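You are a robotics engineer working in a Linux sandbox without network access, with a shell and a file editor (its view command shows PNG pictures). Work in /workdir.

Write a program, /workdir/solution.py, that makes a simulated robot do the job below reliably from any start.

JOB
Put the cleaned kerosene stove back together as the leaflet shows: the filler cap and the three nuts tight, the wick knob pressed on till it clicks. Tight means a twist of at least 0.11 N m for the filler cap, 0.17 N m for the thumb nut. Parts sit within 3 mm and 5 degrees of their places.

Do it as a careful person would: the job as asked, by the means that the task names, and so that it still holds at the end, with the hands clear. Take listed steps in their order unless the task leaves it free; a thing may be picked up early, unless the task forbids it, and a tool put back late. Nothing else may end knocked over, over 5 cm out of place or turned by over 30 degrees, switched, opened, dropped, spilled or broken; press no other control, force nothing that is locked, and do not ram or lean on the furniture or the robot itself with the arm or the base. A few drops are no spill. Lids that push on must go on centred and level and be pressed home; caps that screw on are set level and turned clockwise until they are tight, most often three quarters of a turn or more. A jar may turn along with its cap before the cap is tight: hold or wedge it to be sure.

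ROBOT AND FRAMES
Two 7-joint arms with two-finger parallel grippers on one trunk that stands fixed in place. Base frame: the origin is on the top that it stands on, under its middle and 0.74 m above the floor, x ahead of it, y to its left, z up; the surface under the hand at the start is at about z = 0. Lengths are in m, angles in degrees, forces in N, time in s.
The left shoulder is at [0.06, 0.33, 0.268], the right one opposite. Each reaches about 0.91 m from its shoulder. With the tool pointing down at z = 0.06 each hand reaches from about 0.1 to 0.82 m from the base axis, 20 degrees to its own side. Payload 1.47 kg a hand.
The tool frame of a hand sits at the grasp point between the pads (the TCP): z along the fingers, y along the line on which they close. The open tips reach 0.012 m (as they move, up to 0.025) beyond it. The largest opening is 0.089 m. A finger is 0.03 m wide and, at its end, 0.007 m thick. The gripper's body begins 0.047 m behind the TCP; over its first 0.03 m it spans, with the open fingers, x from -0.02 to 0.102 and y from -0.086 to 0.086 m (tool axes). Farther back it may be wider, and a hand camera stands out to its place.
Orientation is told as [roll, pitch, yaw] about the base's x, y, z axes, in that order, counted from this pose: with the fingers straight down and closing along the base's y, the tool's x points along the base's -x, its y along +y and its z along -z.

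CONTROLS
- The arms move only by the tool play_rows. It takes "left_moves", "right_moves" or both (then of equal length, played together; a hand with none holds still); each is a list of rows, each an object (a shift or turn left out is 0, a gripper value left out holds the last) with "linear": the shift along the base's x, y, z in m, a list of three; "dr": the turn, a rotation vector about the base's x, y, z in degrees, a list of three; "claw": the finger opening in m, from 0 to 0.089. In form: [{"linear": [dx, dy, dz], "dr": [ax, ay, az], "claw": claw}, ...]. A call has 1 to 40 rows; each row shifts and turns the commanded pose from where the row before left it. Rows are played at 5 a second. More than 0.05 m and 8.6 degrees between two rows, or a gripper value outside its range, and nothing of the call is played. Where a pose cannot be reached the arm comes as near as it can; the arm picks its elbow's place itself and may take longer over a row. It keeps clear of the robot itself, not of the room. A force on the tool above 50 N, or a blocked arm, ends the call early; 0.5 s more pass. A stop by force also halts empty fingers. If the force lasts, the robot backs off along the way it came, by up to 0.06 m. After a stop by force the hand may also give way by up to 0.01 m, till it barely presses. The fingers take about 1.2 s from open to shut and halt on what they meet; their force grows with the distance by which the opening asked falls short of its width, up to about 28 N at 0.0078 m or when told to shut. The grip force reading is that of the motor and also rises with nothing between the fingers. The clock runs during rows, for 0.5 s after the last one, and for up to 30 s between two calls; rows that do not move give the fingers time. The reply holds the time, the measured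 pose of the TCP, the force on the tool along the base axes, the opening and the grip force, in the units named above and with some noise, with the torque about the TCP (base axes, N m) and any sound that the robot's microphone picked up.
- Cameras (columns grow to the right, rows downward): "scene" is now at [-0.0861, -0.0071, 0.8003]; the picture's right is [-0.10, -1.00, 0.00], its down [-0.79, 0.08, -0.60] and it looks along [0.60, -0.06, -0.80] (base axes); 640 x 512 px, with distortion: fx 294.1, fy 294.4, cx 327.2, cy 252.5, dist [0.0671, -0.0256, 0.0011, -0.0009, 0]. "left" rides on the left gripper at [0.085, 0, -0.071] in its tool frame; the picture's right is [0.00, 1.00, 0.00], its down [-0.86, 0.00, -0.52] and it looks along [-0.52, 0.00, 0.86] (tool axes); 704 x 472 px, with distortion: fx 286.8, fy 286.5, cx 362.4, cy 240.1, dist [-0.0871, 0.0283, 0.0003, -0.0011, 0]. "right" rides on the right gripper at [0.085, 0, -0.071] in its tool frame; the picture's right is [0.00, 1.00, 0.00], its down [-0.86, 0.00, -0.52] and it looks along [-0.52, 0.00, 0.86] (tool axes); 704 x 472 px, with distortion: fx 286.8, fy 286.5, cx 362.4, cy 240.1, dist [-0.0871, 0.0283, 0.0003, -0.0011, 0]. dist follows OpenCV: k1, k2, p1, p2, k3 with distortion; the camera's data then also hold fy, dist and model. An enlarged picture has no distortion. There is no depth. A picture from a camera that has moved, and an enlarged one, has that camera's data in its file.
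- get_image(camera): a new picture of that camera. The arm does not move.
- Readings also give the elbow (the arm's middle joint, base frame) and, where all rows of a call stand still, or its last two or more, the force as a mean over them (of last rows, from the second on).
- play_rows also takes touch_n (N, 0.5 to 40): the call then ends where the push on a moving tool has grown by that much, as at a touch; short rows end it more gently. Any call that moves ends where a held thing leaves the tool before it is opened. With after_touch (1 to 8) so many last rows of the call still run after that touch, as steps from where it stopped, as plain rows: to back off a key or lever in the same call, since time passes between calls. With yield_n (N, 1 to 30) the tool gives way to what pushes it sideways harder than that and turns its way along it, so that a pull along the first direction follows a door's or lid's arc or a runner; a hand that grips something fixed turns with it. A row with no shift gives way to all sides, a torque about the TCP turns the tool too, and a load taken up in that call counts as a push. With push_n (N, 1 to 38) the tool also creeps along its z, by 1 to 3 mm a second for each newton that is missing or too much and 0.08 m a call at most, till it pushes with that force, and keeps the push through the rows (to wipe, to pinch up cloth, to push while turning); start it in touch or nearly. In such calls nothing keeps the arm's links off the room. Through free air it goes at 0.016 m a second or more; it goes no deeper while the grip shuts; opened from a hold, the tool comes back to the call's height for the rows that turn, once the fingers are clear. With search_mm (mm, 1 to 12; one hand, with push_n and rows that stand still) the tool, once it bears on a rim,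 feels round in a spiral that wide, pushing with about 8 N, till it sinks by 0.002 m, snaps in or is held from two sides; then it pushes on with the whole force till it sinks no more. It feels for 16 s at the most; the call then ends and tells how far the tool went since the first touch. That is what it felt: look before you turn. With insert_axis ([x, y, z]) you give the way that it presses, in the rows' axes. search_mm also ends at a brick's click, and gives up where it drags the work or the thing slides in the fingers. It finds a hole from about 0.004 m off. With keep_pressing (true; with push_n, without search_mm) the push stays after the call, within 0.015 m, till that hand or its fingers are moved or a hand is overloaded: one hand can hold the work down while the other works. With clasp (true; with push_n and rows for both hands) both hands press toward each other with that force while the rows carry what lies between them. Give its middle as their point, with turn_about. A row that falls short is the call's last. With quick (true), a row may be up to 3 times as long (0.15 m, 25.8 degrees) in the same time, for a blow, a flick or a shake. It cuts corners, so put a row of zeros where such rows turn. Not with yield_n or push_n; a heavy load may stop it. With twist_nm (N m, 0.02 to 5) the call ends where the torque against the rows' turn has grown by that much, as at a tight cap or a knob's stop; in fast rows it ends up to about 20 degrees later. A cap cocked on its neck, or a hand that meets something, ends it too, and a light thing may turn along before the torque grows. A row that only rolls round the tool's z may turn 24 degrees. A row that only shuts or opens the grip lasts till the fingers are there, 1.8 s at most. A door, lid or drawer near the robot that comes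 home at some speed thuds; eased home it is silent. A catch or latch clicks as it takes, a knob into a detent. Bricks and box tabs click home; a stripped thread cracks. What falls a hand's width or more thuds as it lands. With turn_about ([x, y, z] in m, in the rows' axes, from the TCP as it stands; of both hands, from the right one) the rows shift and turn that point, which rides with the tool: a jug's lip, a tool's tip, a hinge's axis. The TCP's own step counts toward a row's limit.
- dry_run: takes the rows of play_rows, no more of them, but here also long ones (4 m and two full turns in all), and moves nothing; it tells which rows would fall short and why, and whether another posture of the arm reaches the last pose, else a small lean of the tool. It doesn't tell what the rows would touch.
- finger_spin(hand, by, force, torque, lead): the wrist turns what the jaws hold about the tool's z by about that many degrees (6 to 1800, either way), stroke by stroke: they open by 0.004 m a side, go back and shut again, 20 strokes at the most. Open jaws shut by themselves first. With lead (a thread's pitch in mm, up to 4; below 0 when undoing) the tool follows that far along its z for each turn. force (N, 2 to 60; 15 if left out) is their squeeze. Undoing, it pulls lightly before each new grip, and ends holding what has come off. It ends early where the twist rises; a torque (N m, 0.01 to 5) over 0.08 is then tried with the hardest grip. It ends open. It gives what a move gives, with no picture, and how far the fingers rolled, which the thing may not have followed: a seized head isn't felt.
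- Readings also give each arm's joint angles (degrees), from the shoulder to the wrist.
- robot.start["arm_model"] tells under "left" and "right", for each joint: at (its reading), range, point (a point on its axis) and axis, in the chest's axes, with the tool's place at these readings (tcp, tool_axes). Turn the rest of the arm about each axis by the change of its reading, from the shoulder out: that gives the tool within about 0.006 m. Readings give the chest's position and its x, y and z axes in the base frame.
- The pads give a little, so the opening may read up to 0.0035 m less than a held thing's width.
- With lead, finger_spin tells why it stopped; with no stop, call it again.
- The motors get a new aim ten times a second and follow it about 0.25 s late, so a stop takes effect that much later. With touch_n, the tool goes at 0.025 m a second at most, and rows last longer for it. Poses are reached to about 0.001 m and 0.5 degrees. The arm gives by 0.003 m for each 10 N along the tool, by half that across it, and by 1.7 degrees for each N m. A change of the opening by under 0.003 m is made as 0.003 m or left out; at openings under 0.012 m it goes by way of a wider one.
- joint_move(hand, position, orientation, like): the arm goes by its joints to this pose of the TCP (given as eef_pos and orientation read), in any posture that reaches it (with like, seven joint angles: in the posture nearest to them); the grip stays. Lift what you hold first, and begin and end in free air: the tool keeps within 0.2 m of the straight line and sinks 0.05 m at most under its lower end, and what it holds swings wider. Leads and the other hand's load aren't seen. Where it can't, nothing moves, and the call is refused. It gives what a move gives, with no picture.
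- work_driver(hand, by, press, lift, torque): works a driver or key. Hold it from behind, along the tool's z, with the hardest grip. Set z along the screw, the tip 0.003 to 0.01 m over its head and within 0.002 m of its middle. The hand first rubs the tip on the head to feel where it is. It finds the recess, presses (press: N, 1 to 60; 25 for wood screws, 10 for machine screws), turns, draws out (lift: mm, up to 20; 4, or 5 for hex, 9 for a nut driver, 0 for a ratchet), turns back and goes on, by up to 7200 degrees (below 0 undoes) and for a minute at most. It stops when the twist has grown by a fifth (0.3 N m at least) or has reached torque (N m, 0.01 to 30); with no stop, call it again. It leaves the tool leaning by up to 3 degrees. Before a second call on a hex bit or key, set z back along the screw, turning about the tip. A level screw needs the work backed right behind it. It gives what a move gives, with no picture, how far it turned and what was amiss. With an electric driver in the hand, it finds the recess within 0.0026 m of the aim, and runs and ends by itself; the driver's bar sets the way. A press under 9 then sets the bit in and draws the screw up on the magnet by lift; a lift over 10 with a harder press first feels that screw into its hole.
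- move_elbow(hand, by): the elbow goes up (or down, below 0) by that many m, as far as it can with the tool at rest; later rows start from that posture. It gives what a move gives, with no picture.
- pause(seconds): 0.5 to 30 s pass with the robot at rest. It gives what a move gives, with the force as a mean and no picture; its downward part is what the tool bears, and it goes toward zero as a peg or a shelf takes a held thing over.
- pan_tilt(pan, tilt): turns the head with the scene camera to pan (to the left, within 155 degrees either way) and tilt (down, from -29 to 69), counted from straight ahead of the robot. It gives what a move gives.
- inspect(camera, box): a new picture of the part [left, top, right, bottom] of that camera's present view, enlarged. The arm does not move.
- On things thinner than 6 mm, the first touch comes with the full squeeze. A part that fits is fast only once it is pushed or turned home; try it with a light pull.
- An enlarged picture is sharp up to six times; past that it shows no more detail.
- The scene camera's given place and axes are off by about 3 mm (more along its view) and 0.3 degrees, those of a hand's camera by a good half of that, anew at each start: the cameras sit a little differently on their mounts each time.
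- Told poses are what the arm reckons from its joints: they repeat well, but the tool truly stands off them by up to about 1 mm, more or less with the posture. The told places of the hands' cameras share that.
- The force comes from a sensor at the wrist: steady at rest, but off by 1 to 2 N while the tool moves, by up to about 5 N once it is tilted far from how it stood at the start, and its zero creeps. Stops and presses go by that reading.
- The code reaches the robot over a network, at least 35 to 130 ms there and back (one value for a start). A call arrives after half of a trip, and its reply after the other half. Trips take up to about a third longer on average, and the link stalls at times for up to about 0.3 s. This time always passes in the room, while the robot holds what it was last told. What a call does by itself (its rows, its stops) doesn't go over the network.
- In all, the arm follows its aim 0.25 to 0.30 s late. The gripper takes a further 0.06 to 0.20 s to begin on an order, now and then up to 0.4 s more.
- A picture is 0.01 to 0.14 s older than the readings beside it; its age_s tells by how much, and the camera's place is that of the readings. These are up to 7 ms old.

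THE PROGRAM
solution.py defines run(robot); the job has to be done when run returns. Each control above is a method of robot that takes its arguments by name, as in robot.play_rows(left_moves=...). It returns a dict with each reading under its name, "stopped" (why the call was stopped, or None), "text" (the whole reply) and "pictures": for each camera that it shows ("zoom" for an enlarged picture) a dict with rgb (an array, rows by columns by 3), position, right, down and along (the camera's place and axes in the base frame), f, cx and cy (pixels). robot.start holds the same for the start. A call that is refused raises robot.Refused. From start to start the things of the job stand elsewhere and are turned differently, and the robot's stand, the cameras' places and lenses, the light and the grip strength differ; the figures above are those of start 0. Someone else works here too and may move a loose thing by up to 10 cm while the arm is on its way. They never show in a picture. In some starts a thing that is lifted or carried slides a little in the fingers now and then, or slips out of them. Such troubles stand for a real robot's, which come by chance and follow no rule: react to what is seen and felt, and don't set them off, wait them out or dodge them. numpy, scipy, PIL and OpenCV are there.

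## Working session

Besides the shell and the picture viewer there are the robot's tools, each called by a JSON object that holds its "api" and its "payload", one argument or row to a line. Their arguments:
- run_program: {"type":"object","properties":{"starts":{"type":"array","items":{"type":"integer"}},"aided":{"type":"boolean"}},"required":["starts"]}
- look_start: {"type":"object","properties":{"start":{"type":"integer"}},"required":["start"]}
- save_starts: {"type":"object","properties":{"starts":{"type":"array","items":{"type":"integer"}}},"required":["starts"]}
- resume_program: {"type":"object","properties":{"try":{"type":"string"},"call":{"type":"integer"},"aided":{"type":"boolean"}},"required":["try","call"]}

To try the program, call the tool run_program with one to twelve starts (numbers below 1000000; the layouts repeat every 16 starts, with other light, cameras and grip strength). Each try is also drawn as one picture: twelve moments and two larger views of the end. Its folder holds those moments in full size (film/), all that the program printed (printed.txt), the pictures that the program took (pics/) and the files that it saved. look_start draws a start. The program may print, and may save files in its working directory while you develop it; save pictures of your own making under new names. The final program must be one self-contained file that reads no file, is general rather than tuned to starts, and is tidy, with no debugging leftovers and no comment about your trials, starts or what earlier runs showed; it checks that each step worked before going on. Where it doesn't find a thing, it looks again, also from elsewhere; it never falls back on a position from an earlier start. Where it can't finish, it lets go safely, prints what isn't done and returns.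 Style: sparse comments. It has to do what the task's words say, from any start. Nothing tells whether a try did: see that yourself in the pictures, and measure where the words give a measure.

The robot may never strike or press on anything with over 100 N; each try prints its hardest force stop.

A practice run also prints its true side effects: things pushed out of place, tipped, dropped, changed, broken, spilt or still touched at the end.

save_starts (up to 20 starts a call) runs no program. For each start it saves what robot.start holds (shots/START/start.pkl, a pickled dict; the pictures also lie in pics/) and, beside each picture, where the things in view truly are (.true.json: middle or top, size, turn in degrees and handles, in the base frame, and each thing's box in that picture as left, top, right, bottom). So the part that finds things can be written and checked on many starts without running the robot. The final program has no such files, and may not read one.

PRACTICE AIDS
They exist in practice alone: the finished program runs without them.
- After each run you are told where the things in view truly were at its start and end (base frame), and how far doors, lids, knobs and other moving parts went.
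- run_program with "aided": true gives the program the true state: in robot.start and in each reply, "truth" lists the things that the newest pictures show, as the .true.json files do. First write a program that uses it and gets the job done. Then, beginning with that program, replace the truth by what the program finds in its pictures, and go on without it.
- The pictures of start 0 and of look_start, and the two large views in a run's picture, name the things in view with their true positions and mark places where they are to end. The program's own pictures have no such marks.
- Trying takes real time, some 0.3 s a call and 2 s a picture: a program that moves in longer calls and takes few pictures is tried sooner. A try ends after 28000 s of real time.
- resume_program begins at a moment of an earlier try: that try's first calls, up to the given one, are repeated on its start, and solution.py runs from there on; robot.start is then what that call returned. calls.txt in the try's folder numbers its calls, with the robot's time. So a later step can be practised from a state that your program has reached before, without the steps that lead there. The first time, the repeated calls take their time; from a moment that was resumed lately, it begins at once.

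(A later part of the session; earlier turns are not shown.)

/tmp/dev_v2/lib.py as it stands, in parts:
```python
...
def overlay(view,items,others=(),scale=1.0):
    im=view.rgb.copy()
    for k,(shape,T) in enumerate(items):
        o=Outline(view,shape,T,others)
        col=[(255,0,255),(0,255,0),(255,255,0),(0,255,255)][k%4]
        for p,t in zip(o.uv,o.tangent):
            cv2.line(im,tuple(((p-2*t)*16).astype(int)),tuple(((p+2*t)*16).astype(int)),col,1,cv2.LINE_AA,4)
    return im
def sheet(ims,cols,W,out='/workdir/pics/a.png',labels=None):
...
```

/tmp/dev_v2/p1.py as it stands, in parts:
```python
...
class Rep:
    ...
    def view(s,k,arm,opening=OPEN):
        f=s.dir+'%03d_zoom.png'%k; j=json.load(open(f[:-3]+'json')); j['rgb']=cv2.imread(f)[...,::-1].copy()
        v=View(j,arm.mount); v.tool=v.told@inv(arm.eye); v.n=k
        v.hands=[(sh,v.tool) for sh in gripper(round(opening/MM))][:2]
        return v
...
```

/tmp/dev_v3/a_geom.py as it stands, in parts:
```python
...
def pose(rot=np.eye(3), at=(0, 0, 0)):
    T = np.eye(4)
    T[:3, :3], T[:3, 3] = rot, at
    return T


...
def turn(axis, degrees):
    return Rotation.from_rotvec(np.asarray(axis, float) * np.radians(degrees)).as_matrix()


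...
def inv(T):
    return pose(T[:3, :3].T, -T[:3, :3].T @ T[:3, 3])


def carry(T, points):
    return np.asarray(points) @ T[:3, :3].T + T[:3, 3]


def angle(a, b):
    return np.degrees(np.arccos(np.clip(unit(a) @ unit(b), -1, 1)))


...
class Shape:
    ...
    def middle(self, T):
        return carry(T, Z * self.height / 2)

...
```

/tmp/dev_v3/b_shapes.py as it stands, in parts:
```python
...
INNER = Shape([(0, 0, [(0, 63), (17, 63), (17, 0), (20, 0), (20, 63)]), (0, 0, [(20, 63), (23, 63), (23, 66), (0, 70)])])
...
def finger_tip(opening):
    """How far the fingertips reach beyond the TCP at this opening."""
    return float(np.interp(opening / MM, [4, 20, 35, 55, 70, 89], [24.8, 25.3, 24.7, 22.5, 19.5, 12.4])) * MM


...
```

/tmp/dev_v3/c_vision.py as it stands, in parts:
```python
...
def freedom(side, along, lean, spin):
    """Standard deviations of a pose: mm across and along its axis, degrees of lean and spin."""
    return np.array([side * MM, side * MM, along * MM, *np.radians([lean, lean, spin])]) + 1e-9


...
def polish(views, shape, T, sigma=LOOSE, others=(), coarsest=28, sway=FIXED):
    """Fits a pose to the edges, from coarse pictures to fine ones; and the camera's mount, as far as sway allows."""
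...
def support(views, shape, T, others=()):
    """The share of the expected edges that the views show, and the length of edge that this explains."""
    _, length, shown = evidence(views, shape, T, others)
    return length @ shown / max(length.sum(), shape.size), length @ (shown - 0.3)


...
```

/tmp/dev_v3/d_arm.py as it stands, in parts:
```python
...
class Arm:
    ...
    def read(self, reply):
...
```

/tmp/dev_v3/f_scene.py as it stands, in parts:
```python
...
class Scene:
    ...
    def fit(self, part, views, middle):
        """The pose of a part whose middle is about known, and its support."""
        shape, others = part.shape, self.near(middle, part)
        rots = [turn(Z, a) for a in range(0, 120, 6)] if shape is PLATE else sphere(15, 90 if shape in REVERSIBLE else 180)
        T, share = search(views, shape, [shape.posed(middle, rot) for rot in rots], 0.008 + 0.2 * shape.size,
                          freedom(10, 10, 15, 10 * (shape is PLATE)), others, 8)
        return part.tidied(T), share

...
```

View /workdir/pics/a.png

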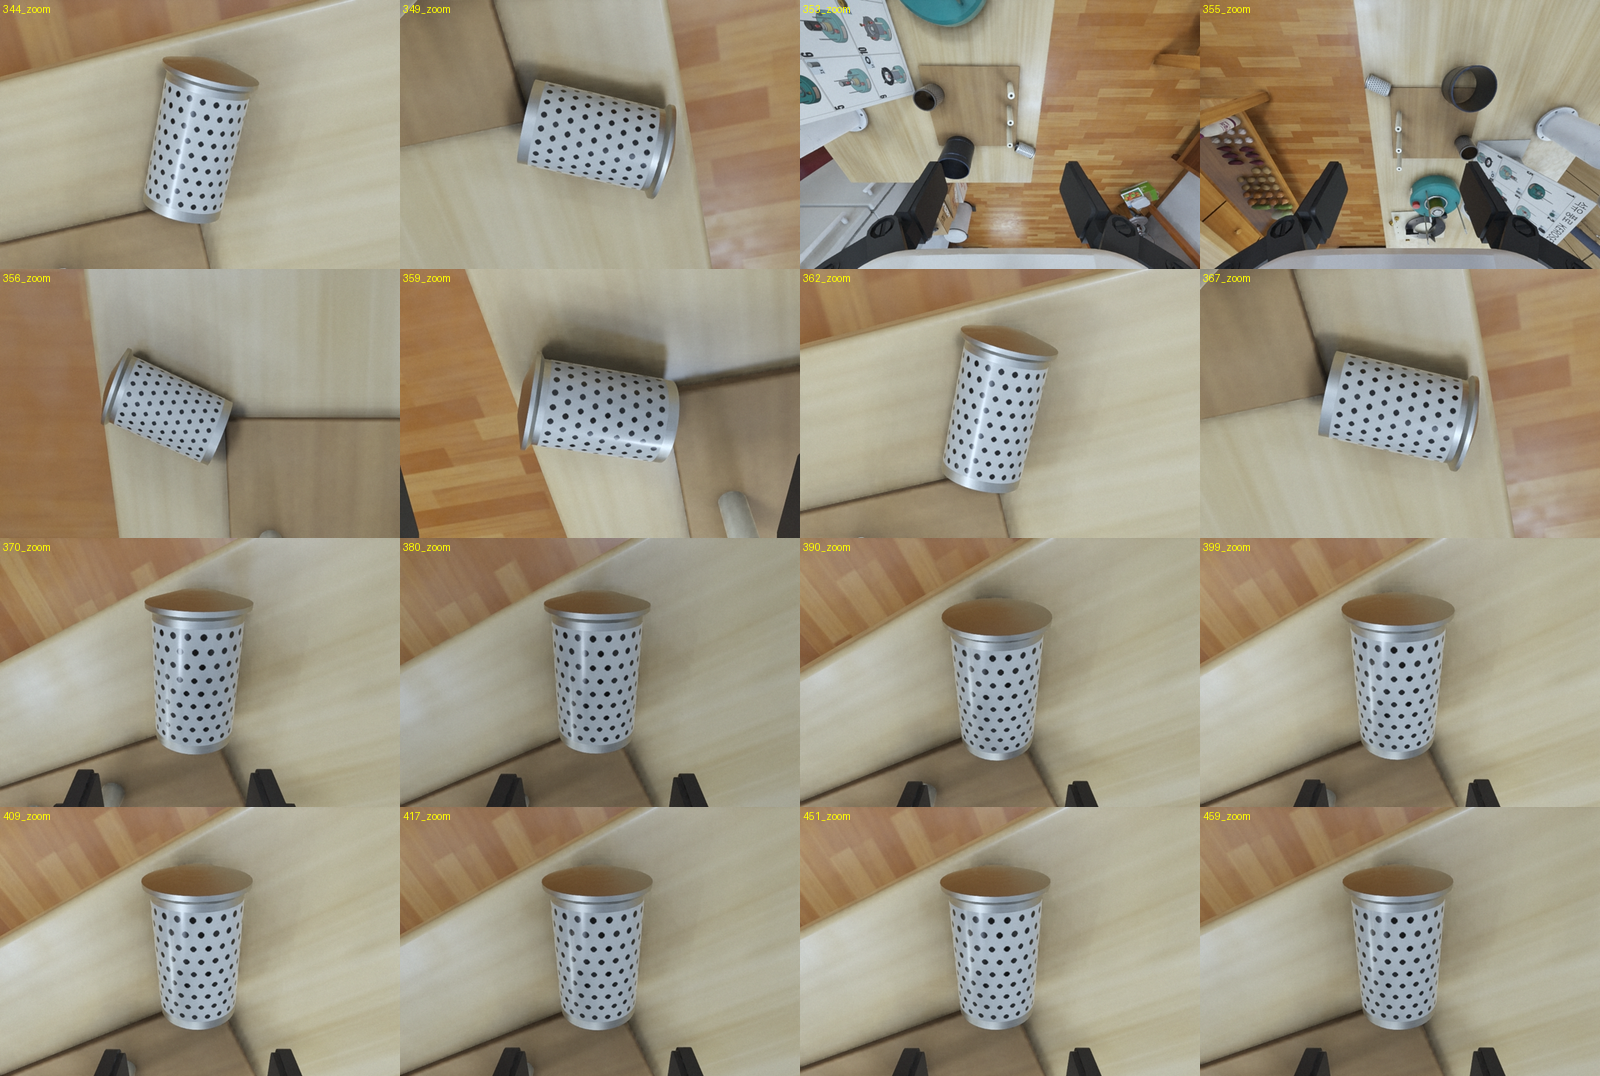

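```bash
cd /workdir/dev; cat p1.py; cat replay.py; cat b_shapes.py; ls ../runs/030_start112; cat ../runs/030_start112/pics/370_zoom.json | head -c 1500; sed -n '318,420p' ../runs/030_start112/calls.txt | tr '\n' ';' | sed 's/ s play_rows//g'
```

```text
exec(open('/workdir/dev/offline.py').read().split("if __name__")[0])
import json
class Rep:
    def __init__(s,n,run='025'):
        s.dir=f'/workdir/runs/{run}_start{n}/pics/'; s.job=setup(n); s.L,s.R=s.job.arms
    def view(s,k,arm,opening=OPEN):
        f=s.dir+'%03d_zoom.png'%k; j=json.load(open(f[:-3]+'json')); j['rgb']=cv2.imread(f)[...,::-1].copy()
        v=View(j,arm.mount); v.tool=v.told@inv(arm.eye); v.n=k
        v.hands=[(sh,v.tool) for sh in gripper(round(opening/MM))][:2]
        return v
def pr(n,T): print(n,(T[:3,3]*1e3).round(2),'yaw %.2f'%bearing(T[:3,0]),'tilt %.2f'%tilt(T))
if __name__=='__main__':
    r=Rep(106); job=r.job; vs=[r.view(k,r.L) for k in (15,17,21)]; job.tank=max((job.tank@spun(a) for a in range(0,360,2)),key=lambda T:support(vs,TANK,T)[1]); pr('tank',job.tank)
    for arm,ks in ((r.L,(15,17,21)),(r.R,(34,37,41))):
        vs=[r.view(k,arm) for k in ks]
        T=polish(vs,TANK,job.tank,SLIDING,coarsest=40,sway=freedom(4,4,0.4,0.4)); pr(arm.name,T); print(arm.mount*1e3)
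    for p in job.parts[:10]:
        p.place=job.seats(p)[0]; p.done=True; job.stove=job.stove.joined(p.shape,p.place[:3,3])
    plate=job.parts[10]
    vs=[r.view(k,r.L) for k in (614,616,618)]
    P,sh=job.fit(plate,vs,PLATE.middle(plate.at)); pr('plate',P); 
    pickle.dump((r.L.mount,r.R.mount,T,P),open('/tmp/p1.pkl','wb'))
    ims=[]
    for a,b,c in ((630,631,632),(635,636,637),(726,727,728),(731,732,733),(798,799,800),(861,862,863),(867,868,869)):
        wide,own,side=r.view(a,r.L,0.067),r.view(b,r.L,0.067),r.view(c,r.R)
        side.hands+=[(s_,own.tool) for s_ in gripper(67)]
        g=min(((cost+angle((own.tool@inv(g))[:3,2],Z),g) for cost,g in plate.grasps()),key=lambda x:x[0])[1]
        held=own.tool@inv(g)
        if angle(held[:3,2],Z)>5: print('?')
        # which flip: centre must be over the tank
        cands=[own.tool@inv(g) for _,g in plate.grasps()]
        held=min(cands,key=lambda H:gap(H[:3,3],T[:3,3])*100+tilt(H))
        others=[(PLATE,held)]
        T1=polish([wide],job.stove,T,freedom(5,0,0,2),others,coarsest=40)
        T2=polish([wide,own],job.stove,T1,freedom(2,0,0,1),others,coarsest=100)
        side.mount=side.mount.copy(); m=side.mount.copy()
        polish([side],job.stove,T2,FIXED,others,coarsest=100,sway=freedom(3,0,0,0))
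        H=in_hand(plate,[own,side],held,[(job.stove,T2)])
        print(a); pr('  T1',T1); pr('  T2',T2); pr('  rel',inv(T2)@H)
        print('  sup',[round(float(support([v],job.stove,T2,[(PLATE,H)])[0]),2) for v in (wide,own,side)]); pr('  H',H)
        if a in (635,):
            for v in (own,side):
                v2=copy.copy(v); v2.rgb=overlay(v,[(PLATE,H)]); ims.append(overlay(v2,[(job.stove,T2)],[(PLATE,H)]))
    sheet(ims,2,950)
exec(open('/workdir/dev/lib.py').read().replace("__file__","'/workdir/dev/lib.py'"))
import json
S=lambda k: globals()[k] if isinstance(k,str) else Shape(*k)
class Run:
    def __init__(s,name):
        s.dir=sorted(glob.glob('/workdir/runs/%s*'%name))[-1]
        d=pickle.load(open(s.dir+'/log.pkl','rb')); s.fits=d['fits'] or []; s.log=d
        files=sorted(glob.glob(s.dir+'/pics/*_zoom.png'),key=lambda f:int(f.split('/')[-1].split('_')[0]))
        s.meta={m['n']:(m,f) for m,f in zip(d['views'],files)}
    def view(s,n,mount=None):
        m,f=s.meta[n]; j=json.load(open(f[:-3]+'json')); j['rgb']=cv2.imread(f)[...,::-1].copy()
        hands=[[(sh,P) for sh in gripper(round(o/MM))] for P,o in m['poses']]
        v=View(j,m['mount'].copy() if mount is None else mount.copy(),hands[0][:2]+hands[1]); v.n=n; v.table=m.get('table'); v.arm=m['arm']; v.tool,v.opening=m['poses'][0]
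        return v
    def fit(s,name,n):
        for k,vs,T0,T,oth in s.fits[::-1]:
            if (k if isinstance(k,str) else 'STOVE')==name and n in [a for a,_ in vs]:
                return [s.view(a,m) for a,m in vs],S(k),T0,T,[(S(a),P) for a,P in oth]
    def show(s,ns,cols=2,W=704,crop=None):
        ims=[]
        for n in ns:
            im=None
            for k,vs,T0,T,oth in s.fits:
                for a,m in vs:
                    if a==n:
                        v=s.view(a,m)
                        if im is not None: v.rgb=im
                        im=overlay(v,[(S(k),T)],[(S(a),P) for a,P in oth])
            ims.append(im if im is not None else s.view(n).rgb)
        sheet(ims,cols,W,labels=ns)
if __name__=='__main__':
    Run(sys.argv[1]).show([int(a) for a in sys.argv[4:]],int(sys.argv[2]),int(sys.argv[3]))


def tube(inner, outer, height, beads=()):
    return [(inner, 0), *((outer, z) for z in (0, *beads, height)), (inner, height), (inner, 0)]


def peg(radius, foot, top, chamfer):
    return [(radius, foot), (radius, top - chamfer), (radius - chamfer, top), (0, top)]


def polar(radius, degrees):
    return radius * heading(degrees)[:2]


RODS = [polar(88, a) for a in (30, 150, 270)]
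NECK, SPINDLE = polar(84, 90), polar(84, 210)
TANK = Shape([(0, 0, [(110, 0), (110, 51.5), (103, 60), (0, 60)]),
              (0, 0, [(49.3, 60), (49.3, 65.2), (47.5, 67), (43.7, 67), (43.7, 60)]),
              (0, 0, peg(21.5, 60, 100, 2)), (0, 0, peg(16.35, 100, 108, 1.5)),
              (*NECK, [(11.4, 60), (11.4, 72), (10.3, 73.2), (8.9, 73.2), (0, 73.2)]),
              (*SPINDLE, [(7, 60), (7, 64), (0, 64)]), (*SPINDLE, peg(3, 64, 76, 1)),
              *((*rod, [(3, 60), (3, 172), (2.9, 172), (2.9, 185.6), (2, 187), (0, 187)]) for rod in RODS)])
PLATE = Shape([(0, 0, tube(56, 109.8, 4)), *((*rod, [(3.6, 4), (3.6, 3.9)]) for rod in RODS)],
              [(a, (r0, -2, z0), (r1, 2, 34)) for a in (90, 210, 330) for r0, r1, z0 in ((36.5, 64, 25), (64, 105, 4))])
KNOB = Shape([(0, 0, [(0, 12), (3.1, 12), (3.1, 0), (12.7, 0), (12.7, 16.6), (11.4, 17.9), (0, 17.9)])])
CAP = Shape([(0, 0, [(0, 13), (12, 13), (12, 0), (15.2, 0), (15.2, 15.7), (0, 15.7)])])
RING = Shape([(0, 0, [(22, 0), (26, 0), (26, 43.8), (24.9, 45), (22, 45), (22, 0)])])
GUIDE = Shape([(0, 0, tube(26.45, 30, 38))])
INNER = Shape([(0, 0, [(0, 63), (17, 63), (17, 0), (20, 0), (20, 63)]), (0, 0, [(20, 63), (23, 63), (23, 66), (0, 70)])])
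OUTER = Shape([(0, 0, tube(26.5, 30, 68))])
CHIMNEY = Shape([(0, 0, tube(49.7, 52.9, 106, (18, 88)))])
POST = Shape([(0, 0, tube(3.5, 8, 112))])
NUT = Shape([(0, 0, [(3.3, 0), (7.25, 0), (7.25, 4)]), (0, 0, [(7.25, 4), (12.5, 4), (12.5, 14), (3.3, 14), (3.3, 0)])])
REVERSIBLE = GUIDE, OUTER, CHIMNEY, POST
GROUND = Shape([(0, 0, [(0, 0), (30, 0)])])
LEAFLET = Shape(boxes=[(0, (-195, -212, 30 * k), (-15 * k, 212, 30 * k + 30)) for k in range(9)])
LEDGE = np.linspace([-134, -210, 265], [-134, 210, 265], 22) * MM


def finger_tip(opening):
    """How far the fingertips reach beyond the TCP at this opening."""
    return float(np.interp(opening / MM, [4, 20, 35, 55, 70, 89], [24.8, 25.3, 24.7, 22.5, 19.5, 12.4])) * MM


@functools.lru_cache(None)
def gripper(opening_mm):
    """The fingers, the body and the camera of a hand, in the tool's frame."""
    half, tip, wide = opening_mm / 2, finger_tip(opening_mm * MM) / MM, 65 + opening_mm / 4

    def pair(*blocks):
        return [(yaw, (-x, y0, z0), (x, y1, z1)) for yaw in (0, 180) for x, y0, y1, z0, z1 in blocks]

    fingers = pair((12.5, half, half + 7, tip - 2, tip), (15, half, half + 7, tip - 39, tip - 2),
                   (8, half + 7, half + 13, tip - 39, tip - 8), (13, half, half + 17, tip - 52, tip - 39))
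    body = pair((14, half + 10, half + 38, tip - 66, tip - 48), (16, 40, wide, -110, tip - 64), (20, 0, 55, -90, -47),
                (37, 0, 55, -160, -90), (48, 0, 48, -300, -160))
    camera = [(0, (20, -25, -105), (102, 25, -58)), (0, (-58, -18, -130), (-35, 18, -85))]
    return Shape(boxes=fingers), Shape(boxes=body), Shape(boxes=camera)


def fingertips(opening, slope):
    """What the fingers land on: their undersides, or their low corners where the tool's x axis slopes."""
    half, tip = opening / MM / 2, finger_tip(opening) / MM
    x0, x1 = (12, 15) if slope < -0.1 else (-15, -12) if slope > 0.1 else (-12, 12)
    return Shape(boxes=[(0, (x0, y, tip - 1), (x1, y + 5, tip)) for y in (half + 2, -half - 7)])
calls.txt
film
film.png
pics
printed.txt
solution.py
{"position": [0.693, -0.498, 0.1673], "right": [-0.4143, -0.8945, -0.1681], "down": [-0.826, 0.292, 0.4821], "along": [-0.3821, 0.3386, -0.8599], "f": 556.2, "cx": 311.3, "cy": 348.4, "age_s": 0.089}318 583.0;319 586.4;320 586.5 s inspect;321 590.0;322 591.8;323 592.7 s move_elbow;324 592.8 s inspect;325 614.1;326 615.7;327 615.8 s inspect;328 617.3;329 620.1;330 621.5;331 622.5;332 624.1;333 625.3;334 635.0;335 636.4;336 636.5 s inspect;337 638.2;338 641.0;339 642.4;340 643.4;341 645.0;342 646.2;343 656.0;344 657.2;345 657.3 s inspect;346 659.0;347 661.9;348 663.8;349 664.8;350 666.5;351 667.7;352 677.1;353 678.4;354 678.4 s inspect;355 680.1;356 683.1;357 685.1;358 686.7;359 688.3;360 689.5;361 698.9;362 700.1;363 700.2 s inspect;364 701.9;365 704.9;366 706.9;367 708.1;368 709.7;369 711.0;370 719.8;371 719.9 s inspect;372 721.4;373 724.4;374 726.4;375 727.6;376 729.2;377 730.4;378 739.6;379 739.7 s inspect;380 741.4;381 744.4;382 745.8;383 746.8;384 748.4;385 749.6;386 759.0;387 759.0 s inspect;388 760.6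;389 763.6;390 765.0;391 766.2;392 767.8;393 769.0;394 778.2;395 778.3 s inspect;396 780.0;397 783.0;398 784.4;399 785.4;400 787.0;401 788.3;402 797.3;403 797.4 s inspect;404 798.9;405 801.9;406 803.9;407 805.3;408 806.9;409 808.1;410 817.2;411 817.2 s inspect;412 818.8;413 821.8;414 823.7;415 824.7;416 826.4;417 827.6;418 829.9;419 833.1;
```

```bash
cd /workdir/dev; cat offline.py; cat lib.py; cat > p14.py <<'E'
exec(open('/workdir/dev/p4.py').read().split("if __name__=='__main__':\n    job=built")[0])
r=Rep(0); r.dir='/workdir/runs/030_start112/pics/'
job=r.job
job.tank=pose(turn(Z,91+180),(0.447,0.013,0))
vs=[r.view(k,r.R) for k in (31,34,36)]
for k in (31,34,36,40): print(k,r.view(k,r.R).tool[:3,3])
inner=job.parts[4]
for ks in ((341,344,349),(359,362,367)):
    vs=[r.view(k,r.R) for k in ks]
    T,sh=job.fit(inner,vs,np.array([0.656,-0.465,0.021])); print(ks,INNER.middle(T)*1e3,T[:3,2],sh)
ims=[overlay(v,[(INNER,T)]) for v in vs]
for k in (370,380,390,399,409,417):
    v=r.view(k,r.R,0.056)
    g=inv(T)@v.tool
    print(k,'tool z in part',g[:3,2].round(2),'tool',v.tool[:3,3],'lean',angle(v.tool[:3,2],-Z))
    T1=polish([v],INNER,T,freedom(2,2,1,0)); print('    ',INNER.middle(T1)*1e3,T1[:3,2],support([v],INNER,T1)[0])
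    # fingertip after descending to z of the axis
    tip=carry(v.tool,Z*finger_tip(0.046)); print('     tip',tip*1e3,'in part',carry(inv(T),tip*[1,1,0]+Z*0.02)*1e3)
    if k in (370,390,417): ims.append(overlay(v,[(INNER,T1)]))
    T=T1
sheet(ims,3,560)
E
python3 p14.py
```

```text
exec(open('/workdir/dev/lib.py').read().replace("__file__","'/workdir/dev/lib.py'"))
from truth import truth
class Fake:
    def __init__(s,n): s.start=pickle.load(open(f'/workdir/shots/{n}/start.pkl','rb'))
def setup(n,seed=0):
    rng=np.random.default_rng(seed)
    job=Job(Fake(n)); tr=truth(n)
    t=[t for t in tr if 'tank' in t['name']][0]
    job.tank=pose(turn(Z,t['yaw']-90),(*t['centre'][:2],0))
    L=[t for t in tr if 'leaflet' in t['name']]
    job.leaflet=pose(turn(Z,L[0]['yaw']-90),(*L[0]['centre'][:2],0))@shift(x=0.097) if L else shift(0.34,0,0)
    used=[]
    for p in job.parts:
        for t in tr:
            if p.name in t['name'] and p.at is None and not any(t is u for u in used):
                used.append(t)
                p.at=p.shape.posed(np.array(t['centre']),turn(Z,rng.uniform(0,360))@turn(Y,t['tilt']))
    return job
if __name__=='__main__':
  for n in range(16):
    job=setup(n); out=[]; t0=time.time()
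    for p in job.parts:
        places=[shift(*(xy*MM),p.seat) for xy in p.places]
        places=[P for P in places if not any(o.shape is p.shape and o.place is not None and gap(o.place[:3,3],P[:3,3])<0.01 for o in job.parts)]
        if p.at is None: out.append('?'); p.place=places[0]; continue
        r=job.plan(p,p.at,[job.tank@P for P in places])
        if not r: out.append(f'{p.name[-5:]}:NONE(t{tilt(p.at):.0f})'); p.place=places[0]; p.at=None; continue
        arm,g=r; tl=angle((p.at@g)[:3,2],-Z); p.at=None
        ter=job.terrain()
        c,seat=job.placing(ter,arm,p,[job.tank@P for P in places],g)
        p.place=inv(job.tank)@seat
        out.append(f'{p.name[-4:]}:{arm.name[0]}{tl:.0f}/{angle(g[:3,2],-Z):.0f}')
    print(n,' '.join(out),f'{time.time()-t0:.0f}s')
import glob,pickle,sys,os,time
_d=os.path.dirname(__file__)
for _f in sorted(glob.glob(_d+'/[a-y]_*.py')): exec(compile(open(_f).read(),_f,'exec'))
np.set_printoptions(precision=4,suppress=True,linewidth=200)
def overlay(view,items,others=(),scale=1.0):
    im=view.rgb.copy()
    for k,(shape,T) in enumerate(items):
        o=Outline(view,shape,T,others)
        col=[(255,0,255),(0,255,0),(255,255,0),(0,255,255)][k%4]
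        for p,t in zip(o.uv,o.tangent):
            cv2.line(im,tuple(((p-2*t)*16).astype(int)),tuple(((p+2*t)*16).astype(int)),col,1,cv2.LINE_AA,4)
    return im
def sheet(ims,cols,W,out='/workdir/pics/a.png',labels=None):
    H=int(W*474/704); rows=(len(ims)+cols-1)//cols
    m=np.zeros((H*rows,W*cols,3),np.uint8)
    for k,im in enumerate(ims):
        s=min(W/im.shape[1],H/im.shape[0])
        im=cv2.resize(im,None,fx=s,fy=s,interpolation=cv2.INTER_AREA)[:H,:W].copy()
        if labels: cv2.putText(im,str(labels[k]),(3,14),cv2.FONT_HERSHEY_SIMPLEX,0.45,(255,255,0),1,cv2.LINE_AA)
        m[(k//cols)*H:(k//cols)*H+im.shape[0],(k%cols)*W:(k%cols)*W+im.shape[1]]=im
    cv2.imwrite(out,m[...,::-1])
def dimfit(views,make,par,free,T,dofs,mounts=(),reaches=(12,8,5,3,2,2),slop=0.5):
    """joint fit of dimensions, pose, camera mounts and a shift per arm posture (sigma slop mm)"""
    par=dict(par); T=T.copy()
    key=lambda v:tuple(np.round(v.tool[:3,3]/0.01))+tuple(np.round(v.tool[:3,0],1))
    groups=sorted({key(v) for v in views})
    for v in views:
        if not hasattr(v,'slop'): v.slop=np.zeros(3)
    for reach in reaches:
        sh=make(par); A=[];b=[];w=[]; shs=[]
        for k in free:
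            for e in (0.01,-0.01):
                s=make({**par,k:par[k]+e})
                if len(s.edges(np.ones(3))[0])==len(sh.edges(np.ones(3))[0]): break
            shs.append((s,e))
        for v in views:
            o=Outline(v,sh,T); off,wt=o.match(reach)
            if not len(off): continue
            eye=carry(inv(T),v.camera[:3,3])
            cols=[((v.project(carry(T,s.edges(eye)[0][o.index]))-o.uv)*o.normal).sum(1)/e for s,e in shs]
            J=np.c_[np.array(cols).T.reshape(len(off),-1),o.by_pose[:,dofs]*1e-3]
            for m in mounts: J=np.c_[J,o.by_mount*1e-3*(v.mount is m)]
            for g in groups: J=np.c_[J,o.by_mount[:,:3]*1e-3*(key(v)==g)]
            A.append(J);b.append(off);w.append(wt)
        A=np.vstack(A);b=np.concatenate(b);w=np.concatenate(w)
        x=np.zeros(A.shape[1]); n=3*len(groups)
        pw=np.full(len(x),0.3); pw[-n:]=30/slop**2
        x0=np.zeros(len(x)); x0[-n:]=-np.concatenate([next(v.slop for v in views if key(v)==g) for g in groups])
        for it in range(8):
            r=b-A@x; ww=w/(1+(r/(reach/4))**2)
            H=A.T@(A*ww[:,None])+np.diag(pw)
            x=np.linalg.solve(H,A.T@(ww*b)+pw*x0)
        for i,k in enumerate(free): par[k]+=x[i]
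        d=np.zeros(6); d[dofs]=x[len(free):len(free)+len(dofs)]*1e-3; T=T@nudge(d)
        for i,m in enumerate(mounts): m+=x[len(free)+len(dofs)+6*i:][:6]*1e-3
        for v in views:
            dd=x[-n:].reshape(-1,3)[groups.index(key(v))]; v.slop=v.slop+dd; v.told=v.told@shift(*(dd*1e-3))
    print('med res',np.median(np.abs(r[w>0.5])).round(2),'support',w.mean().round(2),{k:round(float(par[k]),2) for k in free})
    print('at',T[:3,3],'axis',T[:3,2],'yaw',bearing(T[:3,0]).round(2),[m*1e3 for m in mounts])
    print('slop',[next(v.slop for v in views if key(v)==g).round(1).tolist() for g in groups])
    return par,T
31 [0.4483 0.012  0.2501]
34 [0.4476 0.012  0.249 ]
36 [0.4491 0.0114 0.2498]
40 [ 0.5304 -0.1856  0.4   ]
(341, 344, 349) [ 653.3614 -463.6245   20.7532] [-0.9107  0.4126 -0.0207] 0.3876524028914526
(359, 362, 367) [ 653.4394 -463.7794   20.4374] [-0.9104  0.4131 -0.0223] 0.3805354816464459
370 tool z in part [ 0.99 -0.17 -0.01] tool [ 0.6228 -0.4515  0.094 ] lean 9.886014446364905
     [ 656.8436 -463.8366   19.6409] [-0.9048  0.4243 -0.0361] 0.40210387613131643
     tip [ 625.1395 -448.244    70.895 ] in part [-0.279  -2.4548 65.1919]
380 tool z in part [1.   0.   0.02] tool [ 0.6252 -0.4498  0.0981] lean 0.9045086590618963
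     [ 656.288  -463.672    17.8372] [-0.899   0.4325 -0.0687] 0.39212288861389777
     tip [ 625.4769 -449.9797   74.6343] in part [-1.5963  0.7724 67.2471]
390 tool z in part [ 0.98 -0.    0.21] tool [ 0.6308 -0.4517  0.0952] lean 8.41013616744003
     [ 655.2195 -462.8058   17.7132] [-0.8976  0.4306 -0.0938] 0.4036015503937949
     tip [ 627.7665 -450.1664   71.9975] in part [-4.3265  0.1892 64.3337]
399 tool z in part [0.98 0.01 0.19] tool [ 0.6278 -0.4498  0.0925] lean 5.782658698704635
     [ 655.876  -463.6951   17.9218] [-0.898   0.428  -0.1018] 0.4389803365166692
     tip [ 625.6498 -448.8407   69.1569] in part [-5.3436  0.1936 65.3423]
409 tool z in part [ 0.98 -0.    0.18] tool [ 0.6282 -0.4515  0.0941] lean 4.789544311256059
     [ 656.1312 -464.1993   18.0386] [-0.9012  0.4207 -0.1043] 0.4440627629091527
     tip [ 626.4848 -450.602    70.7378] in part [-5.3423  0.8229 64.7864]
417 tool z in part [0.98 0.   0.17] tool [ 0.6288 -0.4517  0.0942] lean 4.055896315787299
     [ 656.1662 -464.3256   18.1011] [-0.9044  0.4139 -0.1036] 0.4424974524897348
     tip [ 627.2934 -451.0882   70.7403] in part [-5.2558  0.3215 64.2992]
```

View /workdir/pics/a.png

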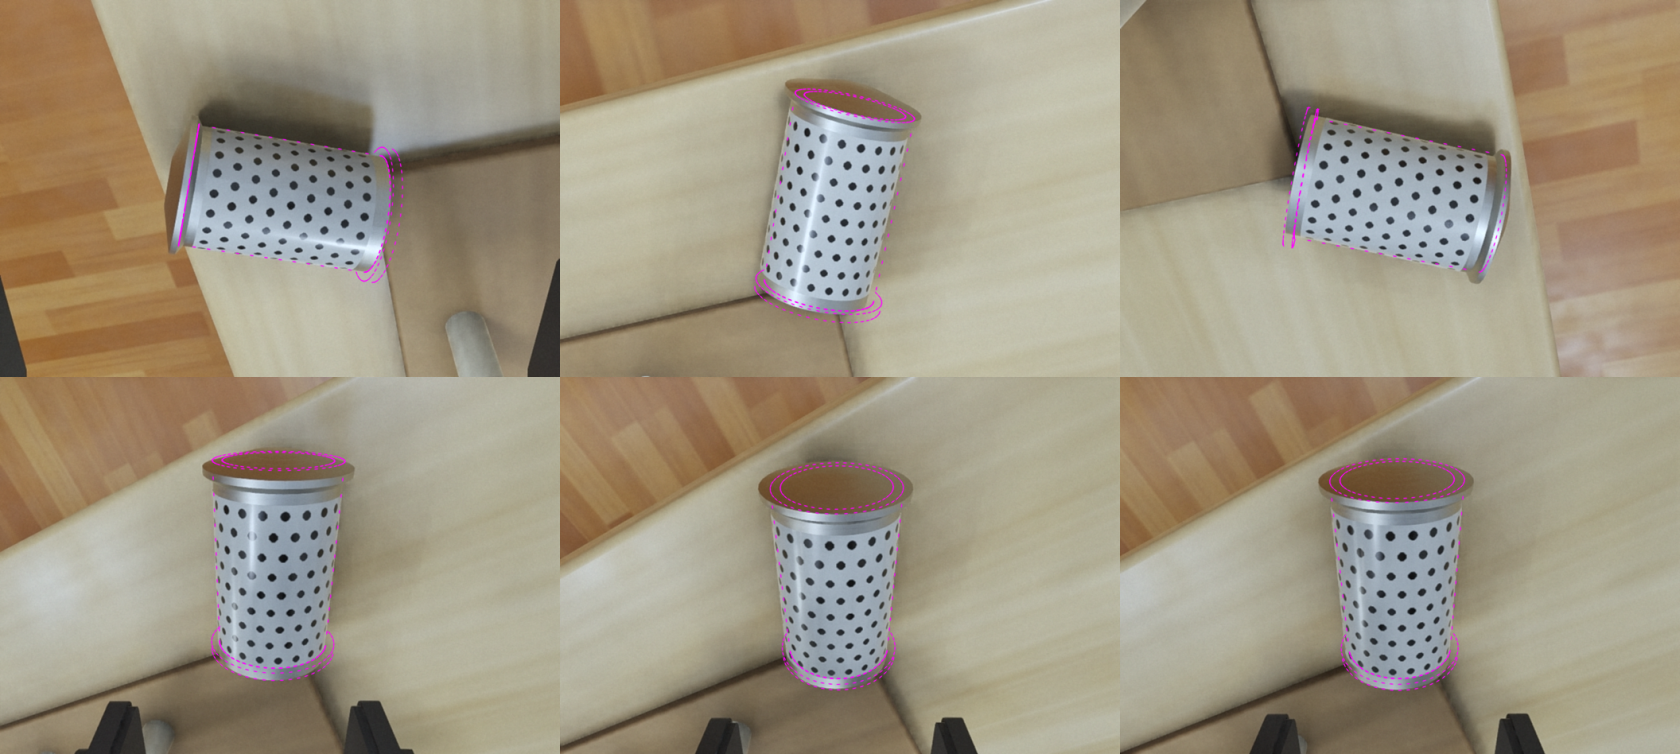

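```bash
cd /workdir/dev; cat c_vision.py
```

```text
EDGE = 0.03
FINEST = 4 / MM


def least(*values):
    return np.minimum.reduce(values)


TINTS = {"red": lambda light, red, blue: least(red - 0.25, blue + 0.12) * 6,
         "brass": lambda light, red, blue: least(-blue - 0.17, 0.5 * -blue - red + 0.03) * 8,
         "dark": lambda light, red, blue: least((-light - 0.35) * 4, (red + 0.3) * 8, (0.12 - red) * 10, (blue + 0.04) * 10),
         "pale": lambda light, red, blue: least((light + 0.6) * 4, (red + 0.3) * 8, (0.08 - red) * 10, blue * 15),
         "wood": lambda light, red, blue: least((light + 0.45) * 5, (0.07 - abs(red)) * 20, (0.1 - abs(blue)) * 15),
         "paper": lambda light, red, blue: (blue - 0.1) * 10}


def lookup(image, uv):
    uv = np.asarray(uv, np.float32)
    return cv2.remap(image, uv[..., 0], uv[..., 1], cv2.INTER_LINEAR, borderMode=cv2.BORDER_REPLICATE)


class View:
    """An undistorted picture; mount is its camera's calibration, shared by all its pictures."""

    def __init__(self, picture, mount, hands=(), table=None):
        axes = Rotation.from_matrix(np.c_[picture["right"], picture["down"], picture["along"]])
        self.told, self.mount, self.hands = pose(axes.as_matrix(), picture["position"]), mount, list(hands)
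        self.table = table
        self.show(picture["rgb"], picture["f"], np.array([picture["cx"], picture["cy"]]))

    def show(self, rgb, f, centre):
        self.rgb, self.f, self.centre = rgb, f, centre
        self.log = cv2.GaussianBlur(np.log(rgb.astype(np.float32) + 25), (0, 0), 0.7)

    @property
    def camera(self):
        return self.told @ nudge(self.mount)

    def project(self, points):
        q = carry(inv(self.camera), points)
        return self.centre + self.f * q[..., :2] / np.maximum(q[..., 2:], 0.01)

    def ray(self, uv):
        uv = (np.asarray(uv, float) - self.centre) / self.f
        return unit(np.concatenate([uv, np.ones_like(uv[..., :1])], -1) @ self.camera[:3, :3].T)

    def at_height(self, uv, z):
        eye, ray = self.camera[:3, 3], self.ray(uv)
        return eye + ray * (z - eye[2]) / np.minimum(ray[..., 2:], -1e-3)

    def scale(self, point):
        return self.f / max(carry(inv(self.camera), point)[2], 0.03)

    def inside(self, uv, margin=3):
        return ((uv > margin) & (uv < np.array(self.rgb.shape[1::-1]) - margin)).all(-1)

    def covered(self, points, others=()):
        hidden = ~self.inside(self.project(points)) | (carry(inv(self.camera), points)[:, 2] < 0.02)
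        eye = self.camera[:3, 3]
        for shape, T in [*self.hands, *others]:
            hidden |= shape.hides(carry(inv(T), eye), carry(inv(T), points))
        return hidden

    def around(self, point, half, scale):
        """The square round a point, thinned to at most scale pixels a metre; None if out of sight."""
        here, uv = self.scale(point), self.project(point)
        low, high = np.clip(uv + np.c_[[-1.4, 1.4]] * half * here, 0, self.rgb.shape[1::-1]).astype(int)
        k = min(1.0, scale / here)
        if min(high - low) * k < 9:
            return None
        rgb = cv2.resize(self.rgb[low[1]:high[1], low[0]:high[0]], None, fx=k, fy=k, interpolation=cv2.INTER_AREA)
        part = copy.copy(self)
        part.show(rgb, self.f * k, (self.centre - low + 0.5) * k - 0.5)
        return part

    def filled(self, pixels):
        """The view without its dark spots up to that width."""
        view, disc = copy.copy(self), cv2.getStructuringElement(cv2.MORPH_ELLIPSE, (int(pixels) | 1,) * 2)
        view.show(cv2.morphologyEx(self.rgb, cv2.MORPH_CLOSE, disc), self.f, self.centre)
        return view

    def tint(self, name):
        """How well each pixel fits a tint, from 0 to 1; colours count from that of the table."""
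        r, g, b = np.moveaxis(self.log - self.table, -1, 0)
        return np.clip(0.5 + TINTS[name]((r + g + b) / 3, r - g, b - g), 0, 1).astype(np.float32)

    def silhouette(self, things):
        mask = np.zeros(self.rgb.shape[:2], np.uint8)
        for shape, T in things:
            uv = self.project(carry(T, shape.skin(5 * MM)))
            mask[tuple(uv[self.inside(uv, 0)].astype(int).T[::-1])] = 1
        return cv2.morphologyEx(mask, cv2.MORPH_CLOSE, np.ones((9, 9)))

    def edge_maps(self):
        """Edge strength from 0 to 1 for eight directions of the normal."""
        gy, gx = np.gradient(self.log, axis=(0, 1))
        across = np.array([np.linalg.norm(gx * np.cos(a) + gy * np.sin(a), axis=2) for a in np.arange(8) * np.pi / 8])
        clean = np.maximum(across - 1.5 * np.roll(across, 4, axis=0), 0)
        clean = np.maximum(clean - 0.5 * ndimage.gaussian_filter(clean, (0, 2, 2)), 0)
        return (clean / (clean + 0.7 * EDGE)).astype(np.float32)


class Outline:
    """The edges of a posed shape that a view should show, and how they move with the pose."""

    def __init__(self, view, shape, T, others=()):
        self.view = view
        rel = inv(view.camera) @ T
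        eye = inv(rel)[:3, 3]
        points, along = shape.edges(eye)
        facing = np.flatnonzero(~shape.hides(eye, points))
        shown = facing[~view.covered(carry(T, points[facing]), others)]
        points, along = points[shown], along[shown] @ rel[:3, :3].T
        q = carry(rel, points)
        flat = q[:, :2] / q[:, 2:]
        self.uv = view.centre + view.f * flat
        step = along[:, :2] - flat * along[:, 2:]
        self.length, self.tangent = np.linalg.norm(step, axis=1), unit(step)
        self.normal = self.tangent[:, ::-1] * [-1, 1]
        pull = np.c_[self.normal, -(self.normal * flat).sum(1)] * view.f / q[:, 2:]
        local = pull @ rel[:3, :3]
        self.by_pose = np.c_[local, np.cross(points, local)]
        self.by_mount = -np.c_[pull, np.cross(q, pull)]

    def match(self, reach):
        """Offset in pixels to the likeliest edge near each point, and its weight from 0 to 1."""
        if not len(self.uv):
            return np.zeros(0), np.zeros(0)
        span = int(reach) + 2
        line = self.uv[:, None] + np.arange(-span - 2, span + 3)[:, None] * self.normal[:, None]
        colour = sum(lookup(self.view.log, line + k * self.tangent[:, None]) for k in (-2, 0, 2)) / 3
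        slope = np.linalg.norm(colour[:, 2:] - colour[:, :-2], axis=2) / 2
        before, here, after = slope[:, :-2], slope[:, 1:-1], slope[:, 2:]
        offset = np.arange(-span, span + 1) + (before - after) / np.minimum(2 * (before - 2 * here + after), -1e-9)
        weight = ((here > before) & (here >= after)) * here ** 2 / (here ** 2 + EDGE ** 2)
        best = np.arange(len(line)), np.argmax(weight * np.exp(-2 * np.minimum(np.abs(offset) / reach, 9) ** 2), 1)
        found = np.abs(offset[best]) < reach
        return np.where(found, offset[best], 0), weight[best] * found

    def sweep(self, maps, reach):
        """Edge score for every shift of the outline by up to reach pixels; maps are padded by reach."""
        direction = np.round(np.arctan2(self.normal[:, 1], self.normal[:, 0]) * 8 / np.pi).astype(int) % 8
        u, v = np.round(self.uv).astype(int).T
        windows = np.lib.stride_tricks.sliding_window_view(maps, (2 * reach + 1,) * 2, axis=(1, 2))
        return np.tensordot(self.length.astype(np.float32), windows[direction, v, u], 1) - 0.2 * self.length.sum()


def freedom(side, along, lean, spin):
    """Standard deviations of a pose: mm across and along its axis, degrees of lean and spin."""
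    return np.array([side * MM, side * MM, along * MM, *np.radians([lean, lean, spin])]) + 1e-9


FIXED, LOOSE, SLIDING = freedom(0, 0, 0, 0), freedom(10, 10, 15, 0), freedom(10, 0, 0, 5)


def thinned(views, shape, T, pixels, half=1.6):
    parts = (view.around(shape.middle(T), half * shape.size, pixels / shape.size) for view in views)
    return [part for part in parts if part is not None]


def polish(views, shape, T, sigma=LOOSE, others=(), coarsest=28, sway=FIXED):
    """Fits a pose to the edges, from coarse pictures to fine ones; and the camera's mount, as far as sway allows."""
    drift, prior, finest = np.zeros(12), np.r_[sigma, sway] ** -2, shape.size * FINEST
    for pixels in np.geomspace(coarsest, finest, 1 + int(np.log2(finest / coarsest) + 0.5)):
        scaled = thinned(views, shape, T, pixels)
        for reach in (4, 3, 2) if scaled else ():
            rows, offsets, weights = [], [], []
            for view in scaled:
                outline = Outline(view, shape, T, others)
                offset, weight = outline.match(reach)
                noise = np.hypot(0.4, 0.2 * MM * view.scale(shape.middle(T)))
                rows.append(np.c_[outline.by_pose, outline.by_mount])
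                offsets.append(offset)
                weights.append(weight * 40 / max(len(weight), 100) / noise ** 2)
            J, offset, weight, x = np.vstack(rows), np.concatenate(offsets), np.concatenate(weights), np.zeros(12)
            for _ in range(5):
                w = weight / (1 + ((offset - J @ x) / (0.3 * reach)) ** 2)
                x = np.linalg.solve(J.T @ (J * w[:, None]) + np.diag(prior), J.T @ (w * offset) - prior * drift)
            T, drift = T @ nudge(x[:6]), drift + x
            views[0].mount += x[6:]
    return T


def evidence(views, shape, T, others):
    """The normals and lengths of the expected edges, and how clearly each is shown."""
    rows = [np.zeros((0, 4))]
    for view in thinned(views, shape, T, shape.size * FINEST):
        outline = Outline(view, shape, T, others)
        offset, weight = outline.match(2.5)
        rows.append(np.c_[outline.normal, outline.length, weight * np.exp(-(offset / 1.5) ** 2)])
    rows = np.vstack(rows)
    return rows[:, :2], rows[:, 2], rows[:, 3]


def support(views, shape, T, others=()):
    """The share of the expected edges that the views show, and the length of edge that this explains."""
    _, length, shown = evidence(views, shape, T, others)
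    return length @ shown / max(length.sum(), shape.size), length @ (shown - 0.3)


def firmness(view, shape, T, others=()):
    """The support in the direction that has least of it, which tells a rod from a mere line."""
    normal, length, shown = evidence([view], shape, T, others)
    expected = normal.T * length @ normal + 0.05 * shape.size * np.eye(2)
    return np.linalg.eigvals(np.linalg.solve(expected, normal.T * (length * shown) @ normal)).real.min()


def sphere(step, limit=180):
    """Directions about step degrees apart, up to limit degrees from the vertical."""
    return [turn(Z, around) @ turn(Y, lean)
            for lean in np.arange(0, limit + 1, step)
            for around in np.linspace(0, 360, max(1, round(360 * np.sin(np.radians(lean)) / step)), endpoint=False)]


def crossing(rays, near, weight=0.02):
    """The point nearest to some (eye, direction) rays, drawn a little toward near."""
    forms = [np.eye(3) - np.outer(d, d) for _, d in rays]
    return np.linalg.solve(sum(forms) + weight * np.eye(3), sum(F @ e for F, (e, _) in zip(forms, rays)) + weight * near)


def rank(views, shape, guesses, doubt, others=(), mask=lambda view: 1):
    """The guesses, each moved sideways by up to doubt onto the edges within the mask, the best first."""
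    middles = np.array([shape.middle(T) for T in guesses])
    centre = middles.mean(0)
    spread = np.linalg.norm(middles - centre, axis=1).max()
    coarse = thinned(views, shape, shape.posed(centre, np.eye(3)), 26, 1.3 + (doubt + spread) / shape.size)
    reaches = [max(2, int(doubt * view.scale(centre))) for view in coarse]
    maps = [np.pad(view.edge_maps() * mask(view), ((0, 0), (r, r), (r, r))) for view, r in zip(coarse, reaches)]
    ranked = []
    for T, middle in zip(guesses, middles):
        total, rays = 0.0, []
        for view, edge_map, reach in zip(coarse, maps, reaches):
            score = Outline(view, shape, T, others).sweep(edge_map, reach)
            v, u = np.unravel_index(np.argmax(score), score.shape)
            if score[v, u] > 0:
                total += score[v, u] * view.f / view.scale(middle)
                rays.append((view.camera[:3, 3], view.ray(view.project(middle) + [u - reach, v - reach])))
        ranked.append((total, shape.posed(crossing(rays, middle), T[:3, :3])))
    return sorted(ranked, key=lambda item: -item[0])


def search(views, shape, guesses, doubt, sigma=LOOSE, others=(), keep=6):
    """The best pose that can be had from the guesses, with its support."""
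    def best(views):
        return [polish(views, shape, T, sigma, others) for _, T in rank(views, shape, guesses, doubt, others)[:keep]]

    fits = best(views)
    if shape is INNER:
        # Its perforations can lead a coarse fit astray.
        plain = [view.filled(4.5 * MM * view.scale(guesses[0][:3, 3])) for view in views]
        fits += [polish(views, shape, T @ shift(z=by * MM), sigma, others, 100) for T in best(plain) for by in (-3, 0, 3)]
    (share, _), T = max(((support(views, shape, T, others), T) for T in fits), key=lambda item: item[0][1])
    return T, share


def colour_share(views, shape, T, tint, others=()):
    """How much of the visible surface has the tint."""
    skin, values = shape.skin(shape.size / 6), [np.zeros(1)]
    for view in thinned(views, shape, T, 40):
        points = carry(T, skin[~shape.hides(carry(inv(T), view.camera[:3, 3]), skin)])
        points = points[~view.covered(points, others)]
        if len(points):
            values.append(lookup(view.tint(tint), view.project(points)[None])[0])
    return np.concatenate(values).mean()
```

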